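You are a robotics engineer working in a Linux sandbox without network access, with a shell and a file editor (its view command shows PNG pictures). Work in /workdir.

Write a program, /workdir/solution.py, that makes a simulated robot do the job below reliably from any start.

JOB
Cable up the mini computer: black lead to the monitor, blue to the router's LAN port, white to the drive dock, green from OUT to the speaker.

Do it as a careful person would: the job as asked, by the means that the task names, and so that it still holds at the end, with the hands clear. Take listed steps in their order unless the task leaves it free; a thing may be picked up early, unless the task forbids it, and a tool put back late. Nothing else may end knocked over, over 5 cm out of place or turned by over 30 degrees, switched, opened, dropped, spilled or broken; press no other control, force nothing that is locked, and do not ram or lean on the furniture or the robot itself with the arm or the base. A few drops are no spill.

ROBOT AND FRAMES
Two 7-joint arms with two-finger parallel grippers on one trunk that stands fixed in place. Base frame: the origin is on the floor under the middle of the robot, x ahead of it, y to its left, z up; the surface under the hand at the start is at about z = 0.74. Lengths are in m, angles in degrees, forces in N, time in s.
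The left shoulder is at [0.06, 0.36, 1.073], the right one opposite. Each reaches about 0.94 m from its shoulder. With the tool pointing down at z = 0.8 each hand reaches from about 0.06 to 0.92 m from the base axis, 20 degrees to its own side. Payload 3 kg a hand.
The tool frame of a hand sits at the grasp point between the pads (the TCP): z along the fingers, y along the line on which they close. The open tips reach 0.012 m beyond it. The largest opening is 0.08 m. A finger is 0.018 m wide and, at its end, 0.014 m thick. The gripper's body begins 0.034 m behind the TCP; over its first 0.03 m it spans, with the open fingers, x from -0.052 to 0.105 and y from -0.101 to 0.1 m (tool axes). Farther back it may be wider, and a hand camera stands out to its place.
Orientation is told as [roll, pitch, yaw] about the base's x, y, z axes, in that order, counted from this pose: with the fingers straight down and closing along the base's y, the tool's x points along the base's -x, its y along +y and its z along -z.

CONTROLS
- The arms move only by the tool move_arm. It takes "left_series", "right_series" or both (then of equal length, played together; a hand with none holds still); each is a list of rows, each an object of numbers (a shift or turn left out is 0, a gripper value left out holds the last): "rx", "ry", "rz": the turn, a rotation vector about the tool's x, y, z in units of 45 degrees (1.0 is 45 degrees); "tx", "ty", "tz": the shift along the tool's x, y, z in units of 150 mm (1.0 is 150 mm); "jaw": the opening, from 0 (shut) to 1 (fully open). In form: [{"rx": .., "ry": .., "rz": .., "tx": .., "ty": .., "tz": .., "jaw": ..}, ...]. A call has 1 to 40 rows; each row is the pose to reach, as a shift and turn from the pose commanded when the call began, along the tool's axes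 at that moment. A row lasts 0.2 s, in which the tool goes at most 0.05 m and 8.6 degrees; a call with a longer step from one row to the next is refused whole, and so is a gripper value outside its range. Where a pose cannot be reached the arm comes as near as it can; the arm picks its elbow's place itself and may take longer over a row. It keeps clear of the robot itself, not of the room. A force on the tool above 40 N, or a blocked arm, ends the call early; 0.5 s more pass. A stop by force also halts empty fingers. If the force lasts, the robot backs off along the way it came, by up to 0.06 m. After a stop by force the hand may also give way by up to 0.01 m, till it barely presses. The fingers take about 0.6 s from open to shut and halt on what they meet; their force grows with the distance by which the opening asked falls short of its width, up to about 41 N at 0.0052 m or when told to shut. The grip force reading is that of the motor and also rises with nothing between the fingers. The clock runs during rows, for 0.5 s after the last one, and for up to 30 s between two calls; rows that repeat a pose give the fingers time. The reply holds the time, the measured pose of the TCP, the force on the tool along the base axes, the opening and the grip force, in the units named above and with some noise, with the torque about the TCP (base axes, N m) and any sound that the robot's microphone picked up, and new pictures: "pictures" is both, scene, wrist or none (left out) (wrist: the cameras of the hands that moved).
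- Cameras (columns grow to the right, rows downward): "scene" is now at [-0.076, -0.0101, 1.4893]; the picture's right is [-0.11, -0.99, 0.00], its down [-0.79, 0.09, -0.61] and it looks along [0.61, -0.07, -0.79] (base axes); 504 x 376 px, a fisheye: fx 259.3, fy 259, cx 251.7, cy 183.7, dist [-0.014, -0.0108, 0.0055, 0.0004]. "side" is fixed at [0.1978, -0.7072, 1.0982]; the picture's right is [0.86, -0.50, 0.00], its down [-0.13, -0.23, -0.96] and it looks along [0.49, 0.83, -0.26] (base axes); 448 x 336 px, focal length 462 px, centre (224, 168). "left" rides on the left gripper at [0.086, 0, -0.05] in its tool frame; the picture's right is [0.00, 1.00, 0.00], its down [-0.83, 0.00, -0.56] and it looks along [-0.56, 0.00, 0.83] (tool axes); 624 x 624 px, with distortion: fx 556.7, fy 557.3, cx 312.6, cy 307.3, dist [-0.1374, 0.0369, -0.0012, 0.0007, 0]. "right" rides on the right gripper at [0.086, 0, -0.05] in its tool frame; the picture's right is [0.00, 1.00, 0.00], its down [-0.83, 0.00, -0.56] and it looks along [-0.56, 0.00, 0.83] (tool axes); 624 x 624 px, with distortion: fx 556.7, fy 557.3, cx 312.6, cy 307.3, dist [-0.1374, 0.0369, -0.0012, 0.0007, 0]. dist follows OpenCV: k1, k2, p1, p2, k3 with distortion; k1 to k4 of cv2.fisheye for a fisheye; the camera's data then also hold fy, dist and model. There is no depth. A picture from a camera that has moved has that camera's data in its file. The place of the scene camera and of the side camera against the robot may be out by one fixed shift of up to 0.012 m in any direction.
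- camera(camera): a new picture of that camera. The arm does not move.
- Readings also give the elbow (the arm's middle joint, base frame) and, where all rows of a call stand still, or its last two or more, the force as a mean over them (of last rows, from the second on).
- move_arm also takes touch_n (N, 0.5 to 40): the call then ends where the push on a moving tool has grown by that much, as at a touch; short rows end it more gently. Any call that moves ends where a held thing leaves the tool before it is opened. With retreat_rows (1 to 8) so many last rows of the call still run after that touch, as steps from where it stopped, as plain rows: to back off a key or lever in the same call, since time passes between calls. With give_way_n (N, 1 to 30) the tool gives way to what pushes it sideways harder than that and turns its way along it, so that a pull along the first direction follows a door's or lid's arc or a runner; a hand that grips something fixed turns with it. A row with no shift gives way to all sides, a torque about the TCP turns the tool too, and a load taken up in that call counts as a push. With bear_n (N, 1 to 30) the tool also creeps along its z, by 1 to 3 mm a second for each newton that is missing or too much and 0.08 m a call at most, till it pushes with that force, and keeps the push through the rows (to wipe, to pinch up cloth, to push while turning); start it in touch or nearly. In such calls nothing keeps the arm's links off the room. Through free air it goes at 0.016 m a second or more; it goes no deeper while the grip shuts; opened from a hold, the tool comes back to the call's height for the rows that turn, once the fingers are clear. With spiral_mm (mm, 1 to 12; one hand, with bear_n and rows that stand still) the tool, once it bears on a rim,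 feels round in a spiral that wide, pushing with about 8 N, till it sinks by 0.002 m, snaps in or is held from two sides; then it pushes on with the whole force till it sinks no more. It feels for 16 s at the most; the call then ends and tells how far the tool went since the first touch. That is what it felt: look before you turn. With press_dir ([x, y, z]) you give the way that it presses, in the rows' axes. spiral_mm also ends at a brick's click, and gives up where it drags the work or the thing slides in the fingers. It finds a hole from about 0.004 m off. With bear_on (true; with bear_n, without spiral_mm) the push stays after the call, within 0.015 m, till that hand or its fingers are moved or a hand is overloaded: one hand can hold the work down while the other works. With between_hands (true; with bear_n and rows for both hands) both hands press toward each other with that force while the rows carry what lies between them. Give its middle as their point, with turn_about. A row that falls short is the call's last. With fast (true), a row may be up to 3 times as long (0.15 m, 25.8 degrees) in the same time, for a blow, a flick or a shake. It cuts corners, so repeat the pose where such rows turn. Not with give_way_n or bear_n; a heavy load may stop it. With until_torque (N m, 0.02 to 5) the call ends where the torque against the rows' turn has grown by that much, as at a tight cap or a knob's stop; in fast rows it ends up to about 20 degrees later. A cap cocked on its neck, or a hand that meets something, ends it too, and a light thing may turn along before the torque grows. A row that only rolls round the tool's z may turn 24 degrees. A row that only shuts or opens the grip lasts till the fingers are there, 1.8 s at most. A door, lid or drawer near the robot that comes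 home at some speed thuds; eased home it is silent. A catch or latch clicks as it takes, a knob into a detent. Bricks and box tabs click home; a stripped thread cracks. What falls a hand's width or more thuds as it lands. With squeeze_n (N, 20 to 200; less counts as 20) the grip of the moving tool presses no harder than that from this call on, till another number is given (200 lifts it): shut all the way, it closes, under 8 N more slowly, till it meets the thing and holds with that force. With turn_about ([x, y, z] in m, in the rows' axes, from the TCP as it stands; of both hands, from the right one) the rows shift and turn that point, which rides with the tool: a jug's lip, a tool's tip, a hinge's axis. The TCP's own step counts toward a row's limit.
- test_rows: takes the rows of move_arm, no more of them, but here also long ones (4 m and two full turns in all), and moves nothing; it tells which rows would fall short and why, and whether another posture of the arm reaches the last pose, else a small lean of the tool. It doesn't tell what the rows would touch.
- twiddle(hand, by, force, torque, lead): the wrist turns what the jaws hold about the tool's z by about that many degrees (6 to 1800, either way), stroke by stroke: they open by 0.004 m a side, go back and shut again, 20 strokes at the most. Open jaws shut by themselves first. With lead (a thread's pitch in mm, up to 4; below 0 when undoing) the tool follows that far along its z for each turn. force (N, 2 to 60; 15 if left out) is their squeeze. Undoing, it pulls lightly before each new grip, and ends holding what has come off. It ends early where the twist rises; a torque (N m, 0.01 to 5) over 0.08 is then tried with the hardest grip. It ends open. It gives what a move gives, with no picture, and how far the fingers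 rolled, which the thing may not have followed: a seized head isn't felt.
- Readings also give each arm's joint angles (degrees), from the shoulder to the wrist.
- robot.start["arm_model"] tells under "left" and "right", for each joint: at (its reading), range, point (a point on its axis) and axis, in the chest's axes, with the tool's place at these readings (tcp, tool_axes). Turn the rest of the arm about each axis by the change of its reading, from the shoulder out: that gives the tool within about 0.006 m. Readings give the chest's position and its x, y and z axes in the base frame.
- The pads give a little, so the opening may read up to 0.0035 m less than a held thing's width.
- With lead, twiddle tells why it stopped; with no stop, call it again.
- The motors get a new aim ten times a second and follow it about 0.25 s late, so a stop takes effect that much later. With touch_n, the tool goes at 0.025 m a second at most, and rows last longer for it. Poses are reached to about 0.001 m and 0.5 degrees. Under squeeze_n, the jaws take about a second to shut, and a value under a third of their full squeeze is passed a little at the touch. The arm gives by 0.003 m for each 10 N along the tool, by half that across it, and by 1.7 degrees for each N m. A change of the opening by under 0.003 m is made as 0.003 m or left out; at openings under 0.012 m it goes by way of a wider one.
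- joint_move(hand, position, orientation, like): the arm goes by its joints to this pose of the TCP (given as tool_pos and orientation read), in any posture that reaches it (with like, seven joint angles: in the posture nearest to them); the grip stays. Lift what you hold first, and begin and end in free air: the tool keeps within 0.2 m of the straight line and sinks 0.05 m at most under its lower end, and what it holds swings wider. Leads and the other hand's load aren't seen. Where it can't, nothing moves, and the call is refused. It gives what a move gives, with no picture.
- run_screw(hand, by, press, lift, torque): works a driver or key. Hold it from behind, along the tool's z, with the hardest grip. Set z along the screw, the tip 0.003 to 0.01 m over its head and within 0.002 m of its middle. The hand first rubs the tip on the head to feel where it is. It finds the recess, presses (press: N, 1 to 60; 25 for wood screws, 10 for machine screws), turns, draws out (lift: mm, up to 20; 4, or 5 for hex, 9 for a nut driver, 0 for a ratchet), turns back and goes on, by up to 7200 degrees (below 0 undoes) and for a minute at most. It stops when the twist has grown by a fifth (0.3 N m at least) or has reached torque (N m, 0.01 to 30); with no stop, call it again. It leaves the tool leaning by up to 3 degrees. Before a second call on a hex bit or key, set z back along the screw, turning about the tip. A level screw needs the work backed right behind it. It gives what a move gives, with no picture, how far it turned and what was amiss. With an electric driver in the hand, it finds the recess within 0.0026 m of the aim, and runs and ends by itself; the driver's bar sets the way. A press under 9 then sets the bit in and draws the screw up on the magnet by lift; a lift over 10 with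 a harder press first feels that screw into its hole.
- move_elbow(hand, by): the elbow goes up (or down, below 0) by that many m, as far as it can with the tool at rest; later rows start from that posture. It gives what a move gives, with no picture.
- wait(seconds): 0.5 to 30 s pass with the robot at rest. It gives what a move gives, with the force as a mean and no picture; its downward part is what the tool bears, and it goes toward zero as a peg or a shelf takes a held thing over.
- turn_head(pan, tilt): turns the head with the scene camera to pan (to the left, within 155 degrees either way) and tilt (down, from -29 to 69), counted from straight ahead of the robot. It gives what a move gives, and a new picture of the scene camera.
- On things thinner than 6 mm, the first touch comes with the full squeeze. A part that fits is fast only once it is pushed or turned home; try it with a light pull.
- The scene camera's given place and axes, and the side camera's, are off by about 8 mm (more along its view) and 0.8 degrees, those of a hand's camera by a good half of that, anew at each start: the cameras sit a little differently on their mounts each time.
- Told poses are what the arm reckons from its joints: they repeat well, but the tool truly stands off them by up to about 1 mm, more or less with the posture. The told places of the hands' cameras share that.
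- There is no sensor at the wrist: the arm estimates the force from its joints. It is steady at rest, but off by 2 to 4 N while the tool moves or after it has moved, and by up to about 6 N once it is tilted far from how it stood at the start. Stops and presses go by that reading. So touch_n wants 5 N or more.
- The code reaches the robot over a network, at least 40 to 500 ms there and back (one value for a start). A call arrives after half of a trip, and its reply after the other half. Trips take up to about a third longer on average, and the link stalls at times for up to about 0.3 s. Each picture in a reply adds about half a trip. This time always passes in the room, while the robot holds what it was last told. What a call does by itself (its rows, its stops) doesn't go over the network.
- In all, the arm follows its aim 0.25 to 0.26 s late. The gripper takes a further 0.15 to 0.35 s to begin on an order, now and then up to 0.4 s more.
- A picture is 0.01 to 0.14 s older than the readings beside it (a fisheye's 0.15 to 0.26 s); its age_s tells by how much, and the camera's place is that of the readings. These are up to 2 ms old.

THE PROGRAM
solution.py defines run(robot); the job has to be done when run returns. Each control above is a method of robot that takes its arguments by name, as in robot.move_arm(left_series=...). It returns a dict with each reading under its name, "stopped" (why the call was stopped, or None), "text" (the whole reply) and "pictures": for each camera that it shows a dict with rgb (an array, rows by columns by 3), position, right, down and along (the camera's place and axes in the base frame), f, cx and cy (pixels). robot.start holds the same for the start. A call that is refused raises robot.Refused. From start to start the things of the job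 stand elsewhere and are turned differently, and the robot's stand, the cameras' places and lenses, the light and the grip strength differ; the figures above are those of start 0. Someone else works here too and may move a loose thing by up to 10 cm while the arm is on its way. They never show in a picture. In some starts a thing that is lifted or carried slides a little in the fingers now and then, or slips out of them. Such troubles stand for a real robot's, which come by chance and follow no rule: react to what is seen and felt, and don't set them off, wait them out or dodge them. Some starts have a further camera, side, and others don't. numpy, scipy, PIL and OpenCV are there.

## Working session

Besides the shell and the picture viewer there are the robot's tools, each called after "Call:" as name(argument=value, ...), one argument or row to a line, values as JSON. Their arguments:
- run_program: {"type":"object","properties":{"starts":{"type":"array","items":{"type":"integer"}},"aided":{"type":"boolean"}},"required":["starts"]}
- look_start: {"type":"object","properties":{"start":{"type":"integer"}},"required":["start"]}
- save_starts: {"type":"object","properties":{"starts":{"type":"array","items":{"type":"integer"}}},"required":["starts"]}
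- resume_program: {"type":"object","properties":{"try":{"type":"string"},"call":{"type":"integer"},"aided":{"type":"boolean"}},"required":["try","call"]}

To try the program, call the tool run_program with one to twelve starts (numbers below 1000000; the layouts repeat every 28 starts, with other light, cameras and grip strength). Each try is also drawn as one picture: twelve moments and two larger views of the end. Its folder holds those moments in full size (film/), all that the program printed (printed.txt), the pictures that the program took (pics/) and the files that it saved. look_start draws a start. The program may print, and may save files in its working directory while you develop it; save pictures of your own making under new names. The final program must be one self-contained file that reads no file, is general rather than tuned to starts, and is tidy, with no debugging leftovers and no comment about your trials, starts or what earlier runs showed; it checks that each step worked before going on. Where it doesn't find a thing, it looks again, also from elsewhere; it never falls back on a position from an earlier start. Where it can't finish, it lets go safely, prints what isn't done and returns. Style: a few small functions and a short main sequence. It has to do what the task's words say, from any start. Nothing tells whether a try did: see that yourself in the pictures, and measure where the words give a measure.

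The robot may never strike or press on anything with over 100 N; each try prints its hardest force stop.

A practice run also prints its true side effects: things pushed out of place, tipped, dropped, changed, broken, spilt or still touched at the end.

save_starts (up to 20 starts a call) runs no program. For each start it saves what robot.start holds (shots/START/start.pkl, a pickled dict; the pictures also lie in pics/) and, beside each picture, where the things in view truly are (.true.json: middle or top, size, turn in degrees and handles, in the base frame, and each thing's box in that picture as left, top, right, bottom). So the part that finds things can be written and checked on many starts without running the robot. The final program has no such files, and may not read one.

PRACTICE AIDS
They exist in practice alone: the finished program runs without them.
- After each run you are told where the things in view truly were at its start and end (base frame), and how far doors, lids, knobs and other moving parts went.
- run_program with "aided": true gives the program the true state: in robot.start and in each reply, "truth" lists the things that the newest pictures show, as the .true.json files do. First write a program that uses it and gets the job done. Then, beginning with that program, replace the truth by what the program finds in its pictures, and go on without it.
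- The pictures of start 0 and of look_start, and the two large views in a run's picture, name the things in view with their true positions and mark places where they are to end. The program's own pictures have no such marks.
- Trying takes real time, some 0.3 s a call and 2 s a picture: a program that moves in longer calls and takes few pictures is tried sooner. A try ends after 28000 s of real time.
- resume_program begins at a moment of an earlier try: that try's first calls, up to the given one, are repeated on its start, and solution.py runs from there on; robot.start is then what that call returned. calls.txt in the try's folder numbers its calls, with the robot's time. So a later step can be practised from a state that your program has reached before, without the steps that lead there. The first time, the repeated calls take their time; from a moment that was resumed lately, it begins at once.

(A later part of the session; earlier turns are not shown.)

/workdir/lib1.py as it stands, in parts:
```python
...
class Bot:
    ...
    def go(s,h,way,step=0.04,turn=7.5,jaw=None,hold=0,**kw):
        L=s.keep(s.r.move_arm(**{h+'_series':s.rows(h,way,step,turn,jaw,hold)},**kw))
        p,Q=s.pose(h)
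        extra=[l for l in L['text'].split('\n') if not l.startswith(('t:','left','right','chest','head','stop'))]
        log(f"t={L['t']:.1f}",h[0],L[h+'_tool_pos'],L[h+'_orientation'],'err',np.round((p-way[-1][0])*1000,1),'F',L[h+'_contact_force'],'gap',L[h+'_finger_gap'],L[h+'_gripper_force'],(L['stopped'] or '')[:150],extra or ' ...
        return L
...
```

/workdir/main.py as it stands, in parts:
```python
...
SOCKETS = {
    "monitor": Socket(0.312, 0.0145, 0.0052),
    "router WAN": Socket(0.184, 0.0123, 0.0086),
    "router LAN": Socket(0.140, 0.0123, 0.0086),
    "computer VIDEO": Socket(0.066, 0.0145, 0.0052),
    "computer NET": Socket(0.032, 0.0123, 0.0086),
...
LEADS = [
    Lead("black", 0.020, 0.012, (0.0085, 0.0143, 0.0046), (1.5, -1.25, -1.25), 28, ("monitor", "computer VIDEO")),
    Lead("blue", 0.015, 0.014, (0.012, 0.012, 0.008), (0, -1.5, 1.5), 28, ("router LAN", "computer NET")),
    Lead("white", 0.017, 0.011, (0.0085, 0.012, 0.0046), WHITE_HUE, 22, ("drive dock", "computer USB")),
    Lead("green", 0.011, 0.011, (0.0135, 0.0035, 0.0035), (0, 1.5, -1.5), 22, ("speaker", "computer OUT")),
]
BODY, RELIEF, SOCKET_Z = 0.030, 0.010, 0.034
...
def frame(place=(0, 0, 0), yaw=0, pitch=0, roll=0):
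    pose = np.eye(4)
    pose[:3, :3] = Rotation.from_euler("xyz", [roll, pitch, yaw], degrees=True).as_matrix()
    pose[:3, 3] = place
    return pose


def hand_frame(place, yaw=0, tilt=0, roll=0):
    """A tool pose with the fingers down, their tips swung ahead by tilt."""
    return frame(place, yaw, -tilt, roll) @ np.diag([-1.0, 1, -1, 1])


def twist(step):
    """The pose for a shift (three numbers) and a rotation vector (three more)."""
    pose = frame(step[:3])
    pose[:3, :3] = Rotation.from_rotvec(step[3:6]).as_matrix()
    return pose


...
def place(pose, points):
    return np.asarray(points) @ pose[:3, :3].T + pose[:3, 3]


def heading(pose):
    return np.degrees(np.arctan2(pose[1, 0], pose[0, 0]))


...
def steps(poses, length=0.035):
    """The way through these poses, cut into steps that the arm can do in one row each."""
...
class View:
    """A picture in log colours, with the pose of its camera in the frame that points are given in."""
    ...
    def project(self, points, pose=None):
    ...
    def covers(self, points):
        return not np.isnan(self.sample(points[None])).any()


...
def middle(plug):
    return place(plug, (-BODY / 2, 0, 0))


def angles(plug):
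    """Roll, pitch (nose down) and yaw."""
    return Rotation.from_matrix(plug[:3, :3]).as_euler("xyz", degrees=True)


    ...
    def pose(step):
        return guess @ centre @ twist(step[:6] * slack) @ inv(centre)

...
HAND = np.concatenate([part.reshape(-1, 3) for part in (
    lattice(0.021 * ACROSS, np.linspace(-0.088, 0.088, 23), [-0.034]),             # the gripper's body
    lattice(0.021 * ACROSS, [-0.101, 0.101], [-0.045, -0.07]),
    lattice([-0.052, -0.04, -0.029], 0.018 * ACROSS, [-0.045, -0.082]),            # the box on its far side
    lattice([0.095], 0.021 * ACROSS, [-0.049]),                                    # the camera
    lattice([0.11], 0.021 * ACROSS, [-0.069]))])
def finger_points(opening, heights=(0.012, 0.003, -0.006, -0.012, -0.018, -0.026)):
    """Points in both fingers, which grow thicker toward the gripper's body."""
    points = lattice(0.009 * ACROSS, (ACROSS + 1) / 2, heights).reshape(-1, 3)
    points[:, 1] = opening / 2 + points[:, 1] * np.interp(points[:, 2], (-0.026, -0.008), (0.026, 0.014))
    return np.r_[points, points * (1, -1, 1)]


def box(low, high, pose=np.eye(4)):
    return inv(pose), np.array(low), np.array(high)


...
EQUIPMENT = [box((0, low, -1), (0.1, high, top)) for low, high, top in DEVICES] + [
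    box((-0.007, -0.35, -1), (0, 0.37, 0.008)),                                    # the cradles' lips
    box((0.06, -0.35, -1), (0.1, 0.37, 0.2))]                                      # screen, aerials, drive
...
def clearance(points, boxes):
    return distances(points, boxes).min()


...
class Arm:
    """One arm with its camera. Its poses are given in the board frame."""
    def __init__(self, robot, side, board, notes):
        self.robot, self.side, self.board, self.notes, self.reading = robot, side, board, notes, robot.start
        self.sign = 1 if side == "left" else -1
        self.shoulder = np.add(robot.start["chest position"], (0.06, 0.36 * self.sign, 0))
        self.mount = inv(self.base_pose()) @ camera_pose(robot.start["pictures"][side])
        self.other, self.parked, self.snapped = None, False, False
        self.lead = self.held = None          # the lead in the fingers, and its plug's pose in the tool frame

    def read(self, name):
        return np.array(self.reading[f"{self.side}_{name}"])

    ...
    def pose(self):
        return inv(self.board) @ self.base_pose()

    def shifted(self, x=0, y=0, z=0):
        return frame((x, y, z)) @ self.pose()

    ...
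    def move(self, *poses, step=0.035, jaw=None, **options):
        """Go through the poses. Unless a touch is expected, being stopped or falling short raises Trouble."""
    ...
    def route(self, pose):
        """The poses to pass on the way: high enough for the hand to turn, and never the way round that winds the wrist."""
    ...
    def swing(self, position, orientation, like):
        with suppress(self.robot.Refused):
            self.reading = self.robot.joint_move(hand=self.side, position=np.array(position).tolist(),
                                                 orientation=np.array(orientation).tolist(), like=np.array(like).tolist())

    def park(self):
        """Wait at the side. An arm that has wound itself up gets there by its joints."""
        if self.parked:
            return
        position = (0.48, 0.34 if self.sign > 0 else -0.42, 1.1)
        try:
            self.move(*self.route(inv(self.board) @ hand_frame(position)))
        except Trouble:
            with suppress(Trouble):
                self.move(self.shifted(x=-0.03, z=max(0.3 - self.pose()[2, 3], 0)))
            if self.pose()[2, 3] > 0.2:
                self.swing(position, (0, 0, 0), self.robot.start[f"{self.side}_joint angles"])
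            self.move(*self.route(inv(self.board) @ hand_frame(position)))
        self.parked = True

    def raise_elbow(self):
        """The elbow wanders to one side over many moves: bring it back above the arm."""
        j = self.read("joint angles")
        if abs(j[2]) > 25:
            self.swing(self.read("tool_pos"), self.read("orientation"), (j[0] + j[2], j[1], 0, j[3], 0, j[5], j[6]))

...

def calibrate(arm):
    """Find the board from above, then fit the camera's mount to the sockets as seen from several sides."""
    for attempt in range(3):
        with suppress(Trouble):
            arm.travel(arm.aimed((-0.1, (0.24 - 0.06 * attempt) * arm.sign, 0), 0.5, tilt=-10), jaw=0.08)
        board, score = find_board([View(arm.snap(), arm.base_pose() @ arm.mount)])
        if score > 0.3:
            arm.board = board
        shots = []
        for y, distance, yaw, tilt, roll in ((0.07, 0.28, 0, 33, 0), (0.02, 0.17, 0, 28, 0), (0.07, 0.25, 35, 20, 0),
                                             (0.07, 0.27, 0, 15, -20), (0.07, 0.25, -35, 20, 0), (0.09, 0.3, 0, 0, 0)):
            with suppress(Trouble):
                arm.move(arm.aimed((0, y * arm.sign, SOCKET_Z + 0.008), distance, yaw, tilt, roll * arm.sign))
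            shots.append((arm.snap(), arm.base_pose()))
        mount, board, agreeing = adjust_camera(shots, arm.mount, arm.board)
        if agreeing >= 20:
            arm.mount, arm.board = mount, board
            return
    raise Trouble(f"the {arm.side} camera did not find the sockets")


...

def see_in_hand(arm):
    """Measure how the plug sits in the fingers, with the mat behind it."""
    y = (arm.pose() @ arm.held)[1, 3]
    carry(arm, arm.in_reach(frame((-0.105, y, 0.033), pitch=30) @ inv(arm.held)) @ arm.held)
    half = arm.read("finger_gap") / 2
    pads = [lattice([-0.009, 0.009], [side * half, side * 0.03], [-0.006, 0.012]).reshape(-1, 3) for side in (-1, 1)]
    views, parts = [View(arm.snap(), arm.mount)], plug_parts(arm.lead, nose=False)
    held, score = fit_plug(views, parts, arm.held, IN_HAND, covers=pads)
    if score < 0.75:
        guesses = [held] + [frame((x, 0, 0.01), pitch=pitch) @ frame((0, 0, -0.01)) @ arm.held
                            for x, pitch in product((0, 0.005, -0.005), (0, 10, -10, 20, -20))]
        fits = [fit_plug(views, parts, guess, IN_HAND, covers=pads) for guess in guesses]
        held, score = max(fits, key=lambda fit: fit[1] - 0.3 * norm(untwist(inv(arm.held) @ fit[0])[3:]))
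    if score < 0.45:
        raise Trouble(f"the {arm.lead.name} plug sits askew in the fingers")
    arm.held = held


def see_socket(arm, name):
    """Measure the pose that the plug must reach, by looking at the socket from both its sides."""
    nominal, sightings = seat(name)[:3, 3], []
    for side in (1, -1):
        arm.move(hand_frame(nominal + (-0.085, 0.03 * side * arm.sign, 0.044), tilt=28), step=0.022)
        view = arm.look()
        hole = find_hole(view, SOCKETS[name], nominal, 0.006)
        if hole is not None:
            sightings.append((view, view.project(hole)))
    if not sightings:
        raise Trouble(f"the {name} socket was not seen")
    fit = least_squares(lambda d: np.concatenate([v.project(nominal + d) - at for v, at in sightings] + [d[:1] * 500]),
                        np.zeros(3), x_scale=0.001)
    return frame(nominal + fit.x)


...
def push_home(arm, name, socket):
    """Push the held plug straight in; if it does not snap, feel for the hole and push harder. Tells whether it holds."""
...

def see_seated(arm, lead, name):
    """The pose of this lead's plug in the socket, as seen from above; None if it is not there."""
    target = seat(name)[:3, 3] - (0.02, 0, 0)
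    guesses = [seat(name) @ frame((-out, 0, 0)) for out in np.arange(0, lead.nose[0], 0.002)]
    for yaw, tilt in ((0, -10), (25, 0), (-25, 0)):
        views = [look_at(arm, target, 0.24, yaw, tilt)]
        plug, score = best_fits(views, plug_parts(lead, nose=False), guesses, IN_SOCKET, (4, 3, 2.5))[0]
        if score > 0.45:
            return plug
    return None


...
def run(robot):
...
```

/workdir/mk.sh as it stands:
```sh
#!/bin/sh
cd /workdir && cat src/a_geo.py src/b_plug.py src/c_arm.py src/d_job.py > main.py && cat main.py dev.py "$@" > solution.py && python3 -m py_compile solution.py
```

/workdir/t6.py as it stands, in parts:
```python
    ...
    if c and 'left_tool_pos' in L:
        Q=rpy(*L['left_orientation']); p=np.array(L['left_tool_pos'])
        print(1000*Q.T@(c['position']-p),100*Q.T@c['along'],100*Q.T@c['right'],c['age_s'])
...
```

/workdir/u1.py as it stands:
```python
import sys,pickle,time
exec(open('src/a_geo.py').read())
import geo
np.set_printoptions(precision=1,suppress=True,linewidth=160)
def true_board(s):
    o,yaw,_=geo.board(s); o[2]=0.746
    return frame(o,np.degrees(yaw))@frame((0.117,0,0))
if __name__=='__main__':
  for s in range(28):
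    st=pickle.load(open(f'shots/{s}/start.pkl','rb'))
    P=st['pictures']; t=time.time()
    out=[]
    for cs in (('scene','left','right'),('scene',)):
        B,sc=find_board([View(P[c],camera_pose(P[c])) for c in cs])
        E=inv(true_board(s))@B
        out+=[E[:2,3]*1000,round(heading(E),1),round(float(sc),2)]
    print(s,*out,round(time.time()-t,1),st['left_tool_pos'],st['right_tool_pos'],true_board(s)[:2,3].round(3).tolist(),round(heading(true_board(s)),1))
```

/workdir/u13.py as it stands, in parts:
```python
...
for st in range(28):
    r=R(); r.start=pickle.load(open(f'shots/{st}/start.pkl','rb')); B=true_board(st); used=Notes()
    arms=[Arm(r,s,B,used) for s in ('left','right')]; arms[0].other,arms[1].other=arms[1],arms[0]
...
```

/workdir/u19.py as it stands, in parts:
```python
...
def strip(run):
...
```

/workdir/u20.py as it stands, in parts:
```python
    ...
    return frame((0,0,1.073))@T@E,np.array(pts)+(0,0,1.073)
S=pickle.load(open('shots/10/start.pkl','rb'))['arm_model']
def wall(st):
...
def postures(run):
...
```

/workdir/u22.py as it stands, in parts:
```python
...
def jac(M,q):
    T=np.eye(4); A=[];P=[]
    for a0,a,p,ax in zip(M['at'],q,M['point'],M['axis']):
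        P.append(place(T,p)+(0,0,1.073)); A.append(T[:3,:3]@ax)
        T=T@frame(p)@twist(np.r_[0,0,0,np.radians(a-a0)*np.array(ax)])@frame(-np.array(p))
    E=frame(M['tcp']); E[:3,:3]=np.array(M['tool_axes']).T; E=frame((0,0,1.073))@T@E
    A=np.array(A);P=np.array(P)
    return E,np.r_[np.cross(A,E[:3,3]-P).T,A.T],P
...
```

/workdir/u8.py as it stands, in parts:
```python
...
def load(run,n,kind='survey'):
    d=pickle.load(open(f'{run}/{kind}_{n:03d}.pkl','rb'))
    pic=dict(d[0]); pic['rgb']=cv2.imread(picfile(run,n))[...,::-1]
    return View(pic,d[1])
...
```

```bash
cd /workdir && cat > mock.py <<'E'
"""Kinematic mock: runs main.py's control flow with stubbed perception; tracks postures."""
import sys,pickle,io,contextlib
from u1 import true_board
exec(open(sys.argv[1]).read())
np.set_printoptions(precision=0,suppress=True,linewidth=200)
def K(a,t):
    k=np.array([[0,-a[2],a[1]],[a[2],0,-a[0]],[-a[1],a[0],0]]); return np.eye(3)+np.sin(t)*k+(1-np.cos(t))*k@k
def jac(M,q):
    Rm=np.eye(3); t=np.array([0,0,1.073]); A=[];P=[]
    for a0,a,p,ax in zip(M['at'],q,M['point'],M['axis']):
        w=Rm@p+t; P.append(w); A.append(Rm@ax); Rm=Rm@K(ax/norm(ax),np.radians(a-a0)); t=w-Rm@p
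    E=np.eye(4); E[:3,:3]=Rm@M['R']; E[:3,3]=Rm@M['tcp']+t; A=np.array(A);P=np.array(P)
    return E,np.r_[np.cross(A,E[:3,3]-P).T,A.T],P
def ik(M,q,G,n=4):
    lo,hi=M['range'].T
    for _ in range(n):
        E,J,P=jac(M,q); e=np.r_[G[:3,3]-E[:3,3],Rotation.from_matrix(G[:3,:3]@E[:3,:3].T).as_rotvec()]
        if norm(e)<3e-4: break
        d=np.degrees(J.T@np.linalg.solve(J@J.T+1e-4*np.eye(6),e)); bad=(q+d<lo)|(q+d>hi)
        if bad.any(): J[:,bad]=0; d=np.degrees(J.T@np.linalg.solve(J@J.T+1e-3*np.eye(6),e))
        q=np.clip(q+d/max(1,abs(d).max()/15),lo,hi)
    return q
def swivel(P):
    s,e,w=P[1],P[3],P[4]; a=(w-s)/norm(w-s); side=np.cross((0,0,1),a); side/=norm(side); up=np.cross(a,side)
    return np.degrees(np.arctan2((e-s)@side,(e-s)@up))
class Mock:
    class Refused(Exception): pass
    def __init__(s,st):
        s.start=pickle.load(open(f'shots/{st}/start.pkl','rb')); s.M={}; s.q={}; s.gap={'left':.08,'right':.08}; s.trace=[]; s.calls=0; s.ctx=''; s.elbows=0; s.swings=[]
        for h in s.gap:
            M={k:np.array(v) for k,v in s.start['arm_model'][h].items()}; u,_,v=np.linalg.svd(M['tool_axes'].T); M['R']=u@v; s.M[h]=M; s.q[h]=M['at'].copy()
            p=s.start['pictures'][h]; p['rgb']=np.zeros((624,2,3))
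    def note(s,h):
        E,_,P=jac(s.M[h],s.q[h]); s.trace.append((h,s.q[h].copy(),P,E,s.ctx,s.calls))
    def reply(s,text=''):
        s.calls+=1; r={'stopped':None,'text':text}
        for h in s.q:
            E,_,P=jac(s.M[h],s.q[h]); r[h+'_tool_pos']=E[:3,3]; r[h+'_orientation']=angles(E@np.diag([-1.,1,-1,1])); r[h+'_joint angles']=s.q[h].copy(); r[h+'_elbow']=P[3]; r[h+'_finger_gap']=s.gap[h]
        return r
    def move_arm(s,left_series=None,right_series=None,**o):
        h='left' if left_series else 'right'; E=jac(s.M[h],s.q[h])[0]
        for row in left_series or right_series:
            if 'jaw' in row: s.gap[h]=row['jaw']*.08 or W['arms'][h].lead.width-0.001
            if 'tx' in row:
                G=E@twist(np.array([row[k] for k in ('tx','ty','tz','rx','ry','rz')])*np.repeat([.15,np.pi/4],3))
                for g in steps([jac(s.M[h],s.q[h])[0],G],0.018)[1:]: s.q[h]=ik(s.M[h],s.q[h],g)
                s.note(h)
        return s.reply('heard: snap' if o.get('touch_n',0)>20 else '')
    def joint_move(s,hand,position,orientation,like):
        G=hand_frame(position,orientation[2],-orientation[1],orientation[0]); M=s.M[hand]; like=np.array(like,float); q=ik(M,like.copy(),G,60)
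        for _ in range(10):
            J=jac(M,q)[1]; q=ik(M,q+(np.eye(7)-np.linalg.pinv(J)@J)@(like-q)*.7,G,10)
        if norm(jac(M,q)[0][:3,3]-G[:3,3])>0.003: raise s.Refused()
        q0=s.q[hand]; n=len(s.trace); c=s.ctx; s.ctx+=' swing'
        for k in np.linspace(0,1,12): s.q[hand]=q0+(q-q0)*k; s.note(hand)
        s.swings.append(s.trace[n:]); s.ctx=c
        return s.reply()
    def move_elbow(s,hand,by):
        M=s.M[hand]; G=jac(M,s.q[hand])[0]; s.elbows+=1
        for _ in range(60):
            q=s.q[hand]; _,J,P=jac(M,q); n=np.linalg.svd(J)[2][-1]*3
            b=max((ik(M,q+k*n,G) for k in (1,-1)),key=lambda x:jac(M,x)[2][3,2])
            if jac(M,b)[2][3,2]<=P[3,2]+1e-5: break
            s.q[hand]=b; s.note(hand)
        return s.reply()
    def camera(s,camera): s.calls+=1; return {'pictures':{camera:s.start['pictures'][camera]}}
W={}
class Survey:
    def __init__(s,views,leads,*a): s.views=views; s.plugs=[t for t in W['plugs'] if t[0] in leads and views[0].covers(middle(t[1])[None])]
    def clutter(s,p): return 0
View.covers=lambda s,p:bool((abs(s.project(p)-312)<312).all())
def locate_board(r): return W['B']
def find_board(v): return W['B'],1
def adjust_camera(sh,m,b): return m,b,40
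def fit_plug(v,p,g,*a,**k): return g,1
def find_hole(v,s,n,w): return n
_init=Arm.__init__
def init(s,*a): _init(s,*a); W['arms'][s.side]=s
Arm.__init__=init
def lie(lead,x,y,yaw): return (lead,frame((x,y,lead.height/2),yaw)@frame((BODY/2,0,0)))
_take,_let=take,let_go
def take(arm,lead,plug,g):
    _take(arm,lead,plug,g); W['plugs']=[t for t in W['plugs'] if t[1] is not plug]
def let_go(arm):
    rng=W['rng']
    if arm.lead:
        p=arm.pose()@arm.held; l=arm.lead
        if p[0,3]<-0.01: W['plugs'].append(lie(l,*middle(p)[:2],heading(p)))
        else:
            for i,(k,q) in enumerate(W['plugs']):
                if k is l and not W['wild']:
                    m=middle(q); W['plugs'][i]=lie(l,min(m[0]+rng.uniform(-.04,.01),-.058),m[1]+rng.uniform(-.01,.01),heading(q)*rng.uniform(.55,1))
    _let(arm)
def wrap(name):
    f=globals()[name]
    def g(*a,**k):
        r=W['r']; c=r.ctx; r.ctx=name+' '+' '.join(x for x in a if isinstance(x,str))
        try: return f(*a,**k)
        finally: r.ctx=c
    globals()[name]=g
for n in ('calibrate','search','inspect','take','shift','lift','insert','see_seated','recover','see_in_hand','see_socket'): wrap(n)
_park=Arm.park
def park(s):
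    r=W['r']; c=r.ctx; r.ctx='park'
    try: _park(s)
    finally: r.ctx=c
Arm.park=park
def one(job):
    st,seed,wild=job; rng=np.random.default_rng(seed*100+st); r=Mock(st); B=true_board(st); W.update(B=B,arms={},r=r,rng=rng,wild=wild,plugs=[])
    for lead,xs,sg in zip(LEADS,((-.1005,-.0585),(-.1345,-.1765),(-.1345,-.1765),(-.1005,-.0585)),(1,1,-1,-1)):
        for x in xs: W['plugs'].append(lie(lead,rng.uniform(-.17,-.05),sg*rng.uniform(0.0,abs(SOCKETS[lead.sockets[0]].y)+0.02),rng.uniform(-130,130)) if wild else lie(lead,x,.085*sg,-90*sg))
    out=io.StringIO()
    with contextlib.redirect_stdout(out): run(r)
    y=B[1,3]; lim=(0.552 if y<.035 else .602 if y<.075 else .652 if y<.15 else .702)-0.12
    L=[t for t in r.trace if t[0]=='left']; Rr=[t for t in r.trace if t[0]=='right']
    a=max(L,key=lambda t:t[2][3,1]); b=min(Rr,key=lambda t:t[2][3,1]); c=max(r.trace,key=lambda t:abs(t[1][4])*(abs(t[1][5])<15))
    room=min([clearance(place(inv(B)@t[3],np.r_[HAND,finger_points(.03)]),EQUIPMENT+[box((-1,-1,-1),(1,1,0.03))]) for sw in r.swings for t in sw] or [1])
    o=out.getvalue().strip().split('\n')
    return f"{st:2d}/{seed} margin {1000*(lim-a[2][3,1]):4.0f} ({a[4]}) R {b[2][3,1]:.2f} j5 {c[1][4]:4.0f} ({c[0][0]} {c[4]}) j6 {min(t[1][5] for t in r.trace):.0f} swingroom {room*1000:.0f} calls {r.calls} elb {r.elbows} "+('' if len(o)==1 and o[0][0]=='A' else f'{len(o)-1}x '+o[0][13:90]+' '+o[-1][:8])
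if __name__=='__main__':
    from multiprocessing import Pool
    sts=eval(sys.argv[2]); seeds=eval(sys.argv[3]); wild=len(sys.argv)>4
    for l in Pool(2).imap(one,[(s,k,wild) for s in sts for k in seeds]): print(l,flush=True)
E
./mk.sh; cp main.py old/main_021.py; export OMP_NUM_THREADS=1 OPENBLAS_NUM_THREADS=1; time python3 mock.py main.py 'range(28)' '[0]'
```

```text
 0/0 margin  -91 (park) R -0.67 j5 -101 (r take ) j6 -28 swingroom 148 calls 730 elb 0 30x  black lead to monitor: the black plug did not go in. Not done
 1/0 margin   38 (park) R -0.53 j5  -55 (l calibrate ) j6 -10 swingroom 148 calls 720 elb 0 8x  black lead to monitor: the black plug did not go in. All four
 2/0 margin   43 (park) R -0.44 j5   75 (r recover ) j6 -14 swingroom 144 calls 1189 elb 0 16x  black lead to monitor: the black plug did not go in. All four
 3/0 margin   78 (lift ) R -0.53 j5  -42 (l see_socket computer OUT) j6 -13 swingroom 192 calls 1197 elb 0 16x  black lead to monitor: the black plug did not go in. All four
Still running in the background as job /tmp/bash_jobs.1000/7d1b160cf0e6 (pid 5838).
```

```bash
cd /workdir && kill -- -$(cat /tmp/bash_jobs.1000/7d1b160cf0e6/pid); python3 - <<'E'
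s=open('mock.py').read()
s=s.replace("def wrap(name):","""def push_home(arm,name,socket):
    arm.move(socket@inv(arm.held),step=0.01); arm.notes.used[name]=arm; arm.notes.home[name]=None; return True
def wrap(name):""")
open('mock.py','w').write(s)
E
export OMP_NUM_THREADS=1 OPENBLAS_NUM_THREADS=1; time timeout 500 python3 -m cProfile -s cumtime mock.py main.py '[]' '[0]' >/dev/null; cat > prof.py <<'E'
import sys,cProfile,pstats
sys.argv=['x','main.py']
import mock
cProfile.run('print(mock.one((0,0,False)))','/tmp/p'); pstats.Stats('/tmp/p').sort_stats('cumtime').print_stats(22)
E
python3 prof.py | cut -c1-150
```

```text
 0/0 margin  -98 (park) R -0.46 j5   80 (r insert speaker) j6 -23 swingroom 144 calls 279 elb 0 
Fri Dec 25 18:11:45 2026    /tmp/p

         16789415 function calls (16789317 primitive calls) in 22.506 seconds

   Ordered by: cumulative time
   List reduced from 439 to 22 due to restriction <22>

   ncalls  tottime  percall  cumtime  percall filename:lineno(function)
        1    0.000    0.000   24.675   24.675 {built-in method builtins.exec}
        1    0.000    0.000   24.675   24.675 <string>:1(<module>)
        1    0.001    0.001   24.675   24.675 /workdir/mock.py:110(one)
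        1    0.000    0.000   24.619   24.619 <string>:1039(run)
    74/58    0.001    0.000   24.560    0.423 /workdir/mock.py:98(g)
       16    0.000    0.000   24.148    1.509 <string>:1007(connect)
        8    0.000    0.000   22.325    2.791 <string>:875(fetch)
       20    0.333    0.017   20.984    1.049 <string>:706(choose_grasp)
        8    0.002    0.000   12.677    1.585 <string>:772(search)
    11879    0.232    0.000   10.371    0.001 <string>:685(grip_options)
        8    0.001    0.000    9.216    1.152 <string>:794(inspect)
    39438    0.321    0.000    6.662    0.000 <string>:670(grip_pose)
    32122    0.036    0.000    6.473    0.000 <string>:459(clearance)
    32122    2.310    0.000    6.363    0.000 <string>:452(distances)
    59552    0.713    0.000    4.935    0.000 <string>:431(finger_points)
    91179    0.237    0.000    4.583    0.000 <string>:99(lattice)
   278786    3.949    0.000    3.949    0.000 {method 'reduce' of 'numpy.ufunc' objects}
    66399    0.043    0.000    3.655    0.000 {method 'max' of 'numpy.ndarray' objects}
      180    0.013    0.000    3.279    0.018 <string>:525(move)
      196    0.003    0.000    2.982    0.015 <string>:514(send)


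real	8m20.021s
user	0m0.690s
sys	0m0.184s
```

```bash
cd /workdir && python3 - <<'E'
def sub(f,a,b):
    s=open(f).read(); assert s.count(a)==1,(f,a,s.count(a)); open(f,'w').write(s.replace(a,b))
C,D='src/c_arm.py','src/d_job.py'
s=open(C).read(); i=s.index('    def park(self):'); j=s.index('    def raise_elbow')
sub(C,s[i:j],'''    def park(self):
        """Wait at the side. Going there by its joints unwinds the arm and keeps its elbow from swinging out."""
        if self.parked:
            return
        for x, z in ((-0.15, 0.2), (-0.28, 0.15)):
            with suppress(Trouble):
                self.move(*self.route(self.shifted(min(x - self.pose()[0, 3], 0), 0, max(z - self.pose()[2, 3], 0))))
                break
        position = (0.48, 0.34 if self.sign > 0 else -0.42, 1.1)
        if self.pose()[0, 3] < -0.12 and self.pose()[2, 3] > 0.12:
            self.swing(position, (0, 0, 0), self.robot.start[f"{self.side}_joint angles"])
        if norm(self.read("tool_pos") - position) > 0.02:
            self.move(*self.route(inv(self.board) @ hand_frame(position)))
        self.parked = True

''')
E
./mk.sh; export OMP_NUM_THREADS=1 OPENBLAS_NUM_THREADS=1; time timeout 560 python3 mock.py main.py 'range(28)' '[0]'
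```

```text
 0/0 margin   48 (calibrate ) R -0.40 j5   80 (r insert speaker) j6 -23 swingroom 114 calls 284 elb 0 
 1/0 margin   66 (see_socket monitor) R -0.37 j5  -55 (l calibrate ) j6 -9 swingroom 91 calls 293 elb 0 
 2/0 margin  129 (calibrate ) R -0.38 j5  -70 (l calibrate ) j6 -8 swingroom 91 calls 294 elb 0 
 3/0 margin  125 (see_socket monitor) R -0.40 j5   35 (l see_socket computer NET) j6 -7 swingroom 91 calls 310 elb 0 
real	9m20.017s
user	0m0.467s
sys	0m0.082s
```

```bash
cd /workdir && ps -eo pid,ppid,pcpu,rss,etime,args --sort=-pcpu | head -8 | cut -c1-170; export OMP_NUM_THREADS=1 OPENBLAS_NUM_THREADS=1; cat > prof.py <<'E'
import sys,faulthandler
faulthandler.dump_traceback_later(60,exit=True)
job=eval(sys.argv[1]); sys.argv=['x','main.py']
import mock
print(mock.one(job))
E
time python3 prof.py '(4,0,False)' 2>&1 | cut -c1-200
```

```text
  PID  PPID %CPU   RSS     ELAPSED COMMAND
 3537     2  0.4     0    02:47:39 [kdamond.0]
    1     0  0.4 13616    06:17:37 /process_api --firecracker-init --addr 0.0.0.0:2024 --max-ws-buffer-size 32768 --block-local-connections --log-vsock-port 5002 --contro
   15     2  0.0     0    06:17:37 [rcu_preempt]
  445     1  0.0  1060    06:17:31 line_io_tools/binary_backend --uid 1000 --gid 1000 --startup-timeout 60 --env {"AWS_CA_BUNDLE": "/etc/ssl/certs/ca-certificates.crt", "
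 5859     2  0.0     0       19:09 [kworker/0:1-virtio_vsock]
 5480     2  0.0     0       34:53 [kworker/1:0-virtio_vsock]
Timeout (0:01:00)!
Thread 0x00007effe731e780 (most recent call first):
  File "<string>", line 456 in distances
  File "<string>", line 460 in clearance
  File "<string>", line 715 in choose_grasp
  File "<string>", line 730 in choose_grasp
  File "<string>", line 804 in inspect
  File "/workdir/mock.py", line 100 in g
  File "<string>", line 880 in fetch
  File "<string>", line 1015 in connect
  File "<string>", line 1048 in run
  File "/workdir/mock.py", line 115 in one
  File "/workdir/prof.py", line 5 in <module>
real	1m0.037s
user	0m58.599s
sys	0m0.205s
```

```bash
cd /workdir && python3 - <<'E'
s=open('mock.py').read()
s=s.replace("    def clutter(s,p)","""    _i=__init__
    def __init__(s,views,leads,*a):
        s._i(views,leads)
        if a: s.plugs=sorted(s.plugs,key=lambda t:norm(middle(t[1])-a[0]))[:1]
    def clutter(s,p)""")
s=s.replace("    out=io.StringIO()","""    for i in range(1,8,2):
        while wild and norm(middle(W['plugs'][i][1])-middle(W['plugs'][i-1][1]))<0.06: l,p=W['plugs'][i]; W['plugs'][i]=lie(l,rng.uniform(-.17,-.05),middle(p)[1]*rng.uniform(.3,1)+rng.uniform(-.05,.05),heading(p))
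    out=io.StringIO()""")
open('mock.py','w').write(s)
E
export OMP_NUM_THREADS=1 OPENBLAS_NUM_THREADS=1; time timeout 560 python3 mock.py main.py 'range(28)' '[0]'
```

```text
 0/0 margin   48 (calibrate ) R -0.40 j5   80 (r insert speaker) j6 -23 swingroom 114 calls 284 elb 0 
 1/0 margin   66 (see_socket monitor) R -0.37 j5  -55 (l calibrate ) j6 -9 swingroom 91 calls 293 elb 0 
 2/0 margin  129 (calibrate ) R -0.38 j5  -70 (l calibrate ) j6 -8 swingroom 91 calls 294 elb 0 
 3/0 margin  125 (see_socket monitor) R -0.40 j5   35 (l see_socket computer NET) j6 -7 swingroom 91 calls 310 elb 0 
 4/0 margin   88 (calibrate ) R -0.38 j5  -63 (l calibrate ) j6 -9 swingroom 91 calls 315 elb 0 
 5/0 margin   87 (calibrate ) R -0.38 j5  -66 (l calibrate ) j6 -8 swingroom 91 calls 322 elb 0 
 6/0 margin  123 (calibrate ) R -0.39 j5  -77 (l calibrate ) j6 -8 swingroom 111 calls 285 elb 0 
 7/0 margin  130 (calibrate ) R -0.38 j5  -65 (l calibrate ) j6 -5 swingroom 91 calls 301 elb 0 
 8/0 margin   80 (calibrate ) R -0.38 j5  -73 (l calibrate ) j6 -11 swingroom 91 calls 294 elb 0 
 9/0 margin  110 (take ) R -0.38 j5  -59 (l calibrate ) j6 -5 swingroom 91 calls 306 elb 0 
10/0 margin   31 (calibrate ) R -0.38 j5   80 (r insert speaker) j6 -20 swingroom 114 calls 313 elb 0 
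11/0 margin   80 (calibrate ) R -0.37 j5  -75 (l calibrate ) j6 -10 swingroom 110 calls 299 elb 0 
12/0 margin   57 (calibrate ) R -0.38 j5   69 (r insert speaker) j6 -15 swingroom 113 calls 298 elb 0 
13/0 margin  142 (see_socket monitor) R -0.40 j5   47 (l see_socket computer NET) j6 -10 swingroom 91 calls 339 elb 0 
14/0 margin  127 (calibrate ) R -0.38 j5  -72 (l calibrate ) j6 -7 swingroom 91 calls 300 elb 0 
15/0 margin   83 (calibrate ) R -0.38 j5   70 (r insert speaker) j6 -11 swingroom 117 calls 312 elb 0 
16/0 margin   87 (calibrate ) R -0.38 j5  -64 (l calibrate ) j6 -8 swingroom 91 calls 308 elb 0 
17/0 margin   85 (calibrate ) R -0.38 j5   68 (r insert speaker) j6 -6 swingroom 117 calls 298 elb 0 
18/0 margin   96 (see_socket monitor) R -0.38 j5   37 (l see_socket router LAN) j6 -4 swingroom 91 calls 291 elb 0 
19/0 margin   85 (calibrate ) R -0.38 j5  -70 (l calibrate ) j6 -10 swingroom 91 calls 308 elb 0 
20/0 margin   52 (calibrate ) R -0.40 j5   81 (r insert speaker) j6 -22 swingroom 114 calls 284 elb 0 
21/0 margin  116 (calibrate ) R -0.38 j5  -76 (l calibrate ) j6 -9 swingroom 91 calls 315 elb 0 
22/0 margin  122 (calibrate ) R -0.38 j5  -69 (l calibrate ) j6 -6 swingroom 91 calls 294 elb 0 
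23/0 margin   88 (calibrate ) R -0.38 j5  -68 (l calibrate ) j6 -10 swingroom 91 calls 287 elb 0 
24/0 margin   87 (calibrate ) R -0.39 j5  -61 (l calibrate ) j6 -8 swingroom 91 calls 301 elb 0 
25/0 margin   80 (calibrate ) R -0.38 j5  -69 (l calibrate ) j6 -8 swingroom 91 calls 292 elb 0 
26/0 margin   65 (calibrate ) R -0.38 j5  -83 (l calibrate ) j6 -15 swingroom 112 calls 286 elb 0 
27/0 margin  125 (calibrate ) R -0.38 j5  -78 (l calibrate ) j6 -9 swingroom 91 calls 310 elb 0 
real	4m12.456s
user	8m7.642s
sys	0m0.252s
```

```bash
cd /workdir && cat > prof.py <<'E'
import sys
job=eval(sys.argv[1]); key=sys.argv[2]; sys.argv=['x','main.py']
import mock, numpy as np
print(mock.one(job))
T=mock.W['r'].trace; B=np.linalg.inv(mock.W['B'])
for c in sorted({t[5] for t in T}):
    S=[t for t in T if t[5]==c]; t=S[-1]
    if eval(key,{'ctx':t[4],'h':t[0],'c':c}): print(c,t[0][0],t[1],'sw %3.0f'%mock.swivel(t[2]),'ey %.0f max %.0f'%(t[2][3,1]*1e3,max(s[2][3,1] for s in S)*1e3),(B@t[3])[:3,3]*1000,mock.angles(B@t[3]@np.diag([-1.,1,-1,1])),t[4])
E
python3 prof.py '(10,0,False)' '"calib" in ctx or "speaker" in ctx or "monitor" in ctx' & python3 prof.py '(26,0,False)' '"calib" in ctx' > /tmp/o2; wait; cat /tmp/o2
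```

```text
10/0 margin   31 (calibrate ) R -0.38 j5   80 (r insert speaker) j6 -20 swingroom 114 calls 313 elb 0 
2 r [ 13.  -9.   3. 117.   3.  81.  15.] sw   1 ey -348 max -347 [-229. -240.  392.] [ 0. 10.  0.] calibrate 
4 r [ 30.  20.  -2. 125. -69.  15.  93.] sw   1 ey -270 max -270 [-159.  -70.  155.] [  0. -33.  -0.] calibrate 
6 r [ 23.  40.   7.  99. -49.  23.  69.] sw  -5 ey -247 max -247 [-51. -20. 117.] [  0. -28.  -0.] calibrate 
8 r [-17.  29.  39. 118. -30.  22.   7.] sw -17 ey -370 max -267 [ -86. -131.  170.] [  0. -20.  35.] calibrate 
10 r [-24.  27.  46. 124. -11.  17.  23.] sw -19 ey -383 max -373 [-106. -129.  182.] [ 20. -15.  -0.] calibrate 
12 r [ 28.  34.   9.  95. -33.  49.  91.] sw  -5 ey -234 max -234 [-86. -10. 170.] [  0. -20. -35.] calibrate 
14 r [  6.  27.  24.  96. -13.  59.  33.] sw -11 ey -306 max -249 [-83. -90. 240.] [-0. -0. -0.] calibrate 
18 l [  6. -11.   4. 120.   3.  82.  10.] sw  -1 ey 352 max 363 [-230.  240.  392.] [ 0. 10.  0.] calibrate 
20 l [ 21.  17.   2. 129. -76.  14.  96.] sw   1 ey 296 max 349 [-159.   70.  155.] [ -0. -33.   0.] calibrate 
22 l [ 15.  37.  11. 105. -55.  21.  72.] sw   6 ey 277 max 289 [-52.  20. 117.] [ -0. -28.   0.] calibrate 
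24 l [ 20.  31.  13. 102. -36.  46.  91.] sw   7 ey 264 max 275 [-86.  10. 170.] [  0. -20.  35.] calibrate 
26 l [-32.  25.  49. 128.  -7.  17.  16.] sw  18 ey 401 max 401 [-106.  129.  182.] [-20. -15.  -0.] calibrate 
28 l [-23.  26.  40. 123. -27.  20.   1.] sw  17 ey 387 max 398 [-86. 131. 170.] [  0. -20. -35.] calibrate 
30 l [ -9.  26.  36. 101. -17.  58.  34.] sw  15 ey 343 max 377 [-83.  90. 240.] [ 0. -0.  0.] calibrate 
32 l [-14.   7.  42. 121.  -3.  58.  31.] sw   5 ey 330 max 343 [-205.   80.  257.] [-0.  5. -0.] search monitor
33 l [ 28.   6.  -0. 121.   3.  58.  26.] sw  -0 ey 308 max 330 [-205.   80.  257.] [-0.  5. -0.] search monitor swing
35 l [ 24.  29.  -0. 112.   0.  38.   9.] sw  -0 ey 269 max 308 [-116.   89.  105.] [ -0.   0. -15.] inspect monitor
37 l [  2.  32.  19. 113.  -4.  34. -69.] sw  10 ey 325 max 326 [-100.  108.   94.] [  0.  -8. -90.] inspect monitor
44 l [ 57.  39. -29. 117.  16.  18.  20.] sw -18 ey 168 max 321 [-116.   69.   57.] [  5. -15.  -1.] insert monitor
45 l [ 26.  30. -19. 130.  18.   7.  -8.] sw -10 ey 285 max 285 [-106.  311.   60.] [  5. -15.  -1.] insert monitor
46 l [ -2.  30.   6. 132.  21. -11. -19.] sw   3 ey 361 max 361 [-85. 342.  78.] [ -0. -28.   0.] see_socket monitor
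48 l [ 12.  30.  -2. 131.  26. -10. -16.] sw  -1 ey 313 max 345 [-85. 282.  78.] [ -0. -28.  -0.] see_socket monitor
50 l [ 28.  32. -21. 129.  24.   7. -13.] sw -11 ey 276 max 292 [-106.  311.   54.] [  5. -15.  -1.] insert monitor
53 l [ 26.  40. -21. 116.  25.  13. -13.] sw -14 ey 271 max 273 [-45. 311.  46.] [  5. -15.  -1.] insert monitor
54 l [ 26.  41. -21. 114.  25.  14. -12.] sw -14 ey 271 max 271 [-37. 311.  46.] [  5. -15.  -1.] insert monitor
55 l [ 26.  41. -21. 113.  25.  15. -12.] sw -14 ey 271 max 271 [-33. 311.  46.] [  5. -15.  -1.] insert monitor
56 l [ 26.  42. -22. 111.  24.  16. -12.] sw -15 ey 271 max 271 [-21. 311.  46.] [  5. -15.  -1.] insert monitor
58 l [ 30.  34. -26. 117.  22.  19. -10.] sw -14 ey 271 max 271 [-42. 309.  97.] [  5. -15.  -1.] insert monitor
59 l [ 29.  33. -32.  96.  18.  67.  -9.] sw -17 ey 287 max 296 [-43. 312. 189.] [ 0. 10. -0.] see_seated monitor
219 r [ 63.  11. -32. 116.  10.  59.  25.] sw   6 ey -265 max -179 [-205.  -80.  257.] [-0.  5. -0.] search speaker
220 r [ 31.   9.   1. 116.   3.  59.  30.] sw  -0 ey -290 max -265 [-205.  -80.  257.] [0. 5. 0.] search speaker swing
222 r [ 27.  32.   0. 107.  -0.  41.  12.] sw  -0 ey -251 max -251 [-116.  -89.  104.] [-0.  0. 15.] inspect speaker
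224 r [  6.  35.  19. 108.  -6.  35. -64.] sw -11 ey -307 max -251 [-100. -107.   94.] [-0. -8. 90.] inspect speaker
231 r [ 84.  56. -47. 115.  58.  11.  -1.] sw  39 ey -74 max -74 [-126.  -69.   58.] [ -7. -30.   3.] insert speaker
232 r [ 23.  34.  -1. 129.  59. -17. -41.] sw   1 ey -266 max -82 [-116. -294.   61.] [ -7. -30.   3.] insert speaker
233 r [ 15.  32.  -0. 126.  55.  -8. -42.] sw   0 ey -299 max -278 [ -85. -325.   78.] [ -0. -28.   0.] see_socket speaker
235 r [ 32.  34. -12. 124.  56.  -5. -33.] sw   7 ey -245 max -245 [ -85. -265.   78.] [  0. -28.   0.] see_socket speaker
237 r [ 23.  35.  -2. 129.  55. -18. -37.] sw   1 ey -266 max -251 [-116. -294.   55.] [ -7. -30.   3.] insert speaker
240 r [ 38.  44. -20. 114.  77.  -4. -53.] sw  14 ey -210 max -177 [ -59. -294.   47.] [ -7. -30.   3.] insert speaker
241 r [ 40.  45. -22. 113.  75.  -3. -50.] sw  16 ey -205 max -205 [ -51. -294.   47.] [ -7. -30.   3.] insert speaker
242 r [ 41.  46. -23. 112.  74.  -2. -49.] sw  17 ey -203 max -203 [ -47. -294.   47.] [ -7. -30.   3.] insert speaker
243 r [ 42.  48. -26. 110.  71.   1. -45.] sw  20 ey -195 max -195 [ -31. -294.   47.] [ -7. -30.   3.] insert speaker
245 r [ 50.  40. -33. 119.  68.   3. -41.] sw  21 ey -192 max -192 [ -57. -292.   96.] [ -7. -30.   3.] insert speaker
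246 r [ 50.  45. -54.  91.  37.  74. -14.] sw  35 ey -207 max -184 [ -43. -295.  189.] [-0. 10.  0.] see_seated speaker
293 l [ 3. 29. -1. 96.  1. 65.  2.] sw  -0 ey 351 max 363 [-43. 312. 189.] [-0. 10. -0.] see_seated monitor
307 r [ 9. 31. -1. 93.  2. 66.  6.] sw   1 ey -327 max -231 [ -43. -295.  189.] [ 0. 10.  0.] see_seated speaker
26/0 margin   65 (calibrate ) R -0.38 j5  -83 (l calibrate ) j6 -15 swingroom 112 calls 286 elb 0 
2 r [ 17.  -8.   4. 116.   4.  81.  20.] sw   1 ey -343 max -330 [-228. -240.  392.] [-0. 10.  0.] calibrate 
4 r [ 35.  21.  -2. 122. -65.  19.  93.] sw   1 ey -252 max -252 [-158.  -70.  156.] [  0. -33.  -0.] calibrate 
6 r [ 27.  42.   7.  95. -47.  26.  71.] sw  -5 ey -227 max -227 [-50. -20. 118.] [  0. -28.  -0.] calibrate 
8 r [ -9.  29.  35. 116. -30.  22.  12.] sw -16 ey -347 max -246 [ -85. -130.  171.] [  0. -20.  35.] calibrate 
10 r [-15.  26.  41. 123. -12.  16.  28.] sw -17 ey -359 max -349 [-105. -130.  183.] [ 20. -15.  -0.] calibrate 
12 r [ 33.  38.   7.  89. -31.  52.  92.] sw  -4 ey -212 max -212 [-85. -11. 171.] [  0. -20. -35.] calibrate 
14 r [ 11.  29.  22.  93. -12.  61.  37.] sw -11 ey -287 max -227 [-82. -90. 240.] [-0. -0. -0.] calibrate 
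18 l [  5. -13.   2. 121.   1.  82.   6.] sw  -0 ey 357 max 363 [-229.  240.  392.] [ 0. 10.  0.] calibrate 
20 l [ 16.  14.   3. 133. -83.  10.  98.] sw   1 ey 314 max 355 [-159.   70.  156.] [  0. -33.  -0.] calibrate 
22 l [ 11.  34.  11. 110. -58.  18.  72.] sw   6 ey 298 max 307 [-51.  20. 118.] [ -0. -28.   0.] calibrate 
24 l [ 15.  27.  15. 109. -38.  42.  90.] sw   7 ey 285 max 296 [-86.   9. 171.] [  0. -20.  35.] calibrate 
26 l [-40.  23.  54. 131.  -3.  17.   8.] sw  19 ey 417 max 417 [-106.  129.  183.] [-20. -15.  -0.] calibrate 
28 l [-30.  24.  43. 126. -24.  19.  -6.] sw  16 ey 404 max 414 [-86. 130. 171.] [ -0. -20. -35.] calibrate 
30 l [-15.  23.  38. 106. -16.  56.  29.] sw  14 ey 358 max 392 [-82.  90. 240.] [ 0. -0.  0.] calibrate 
```

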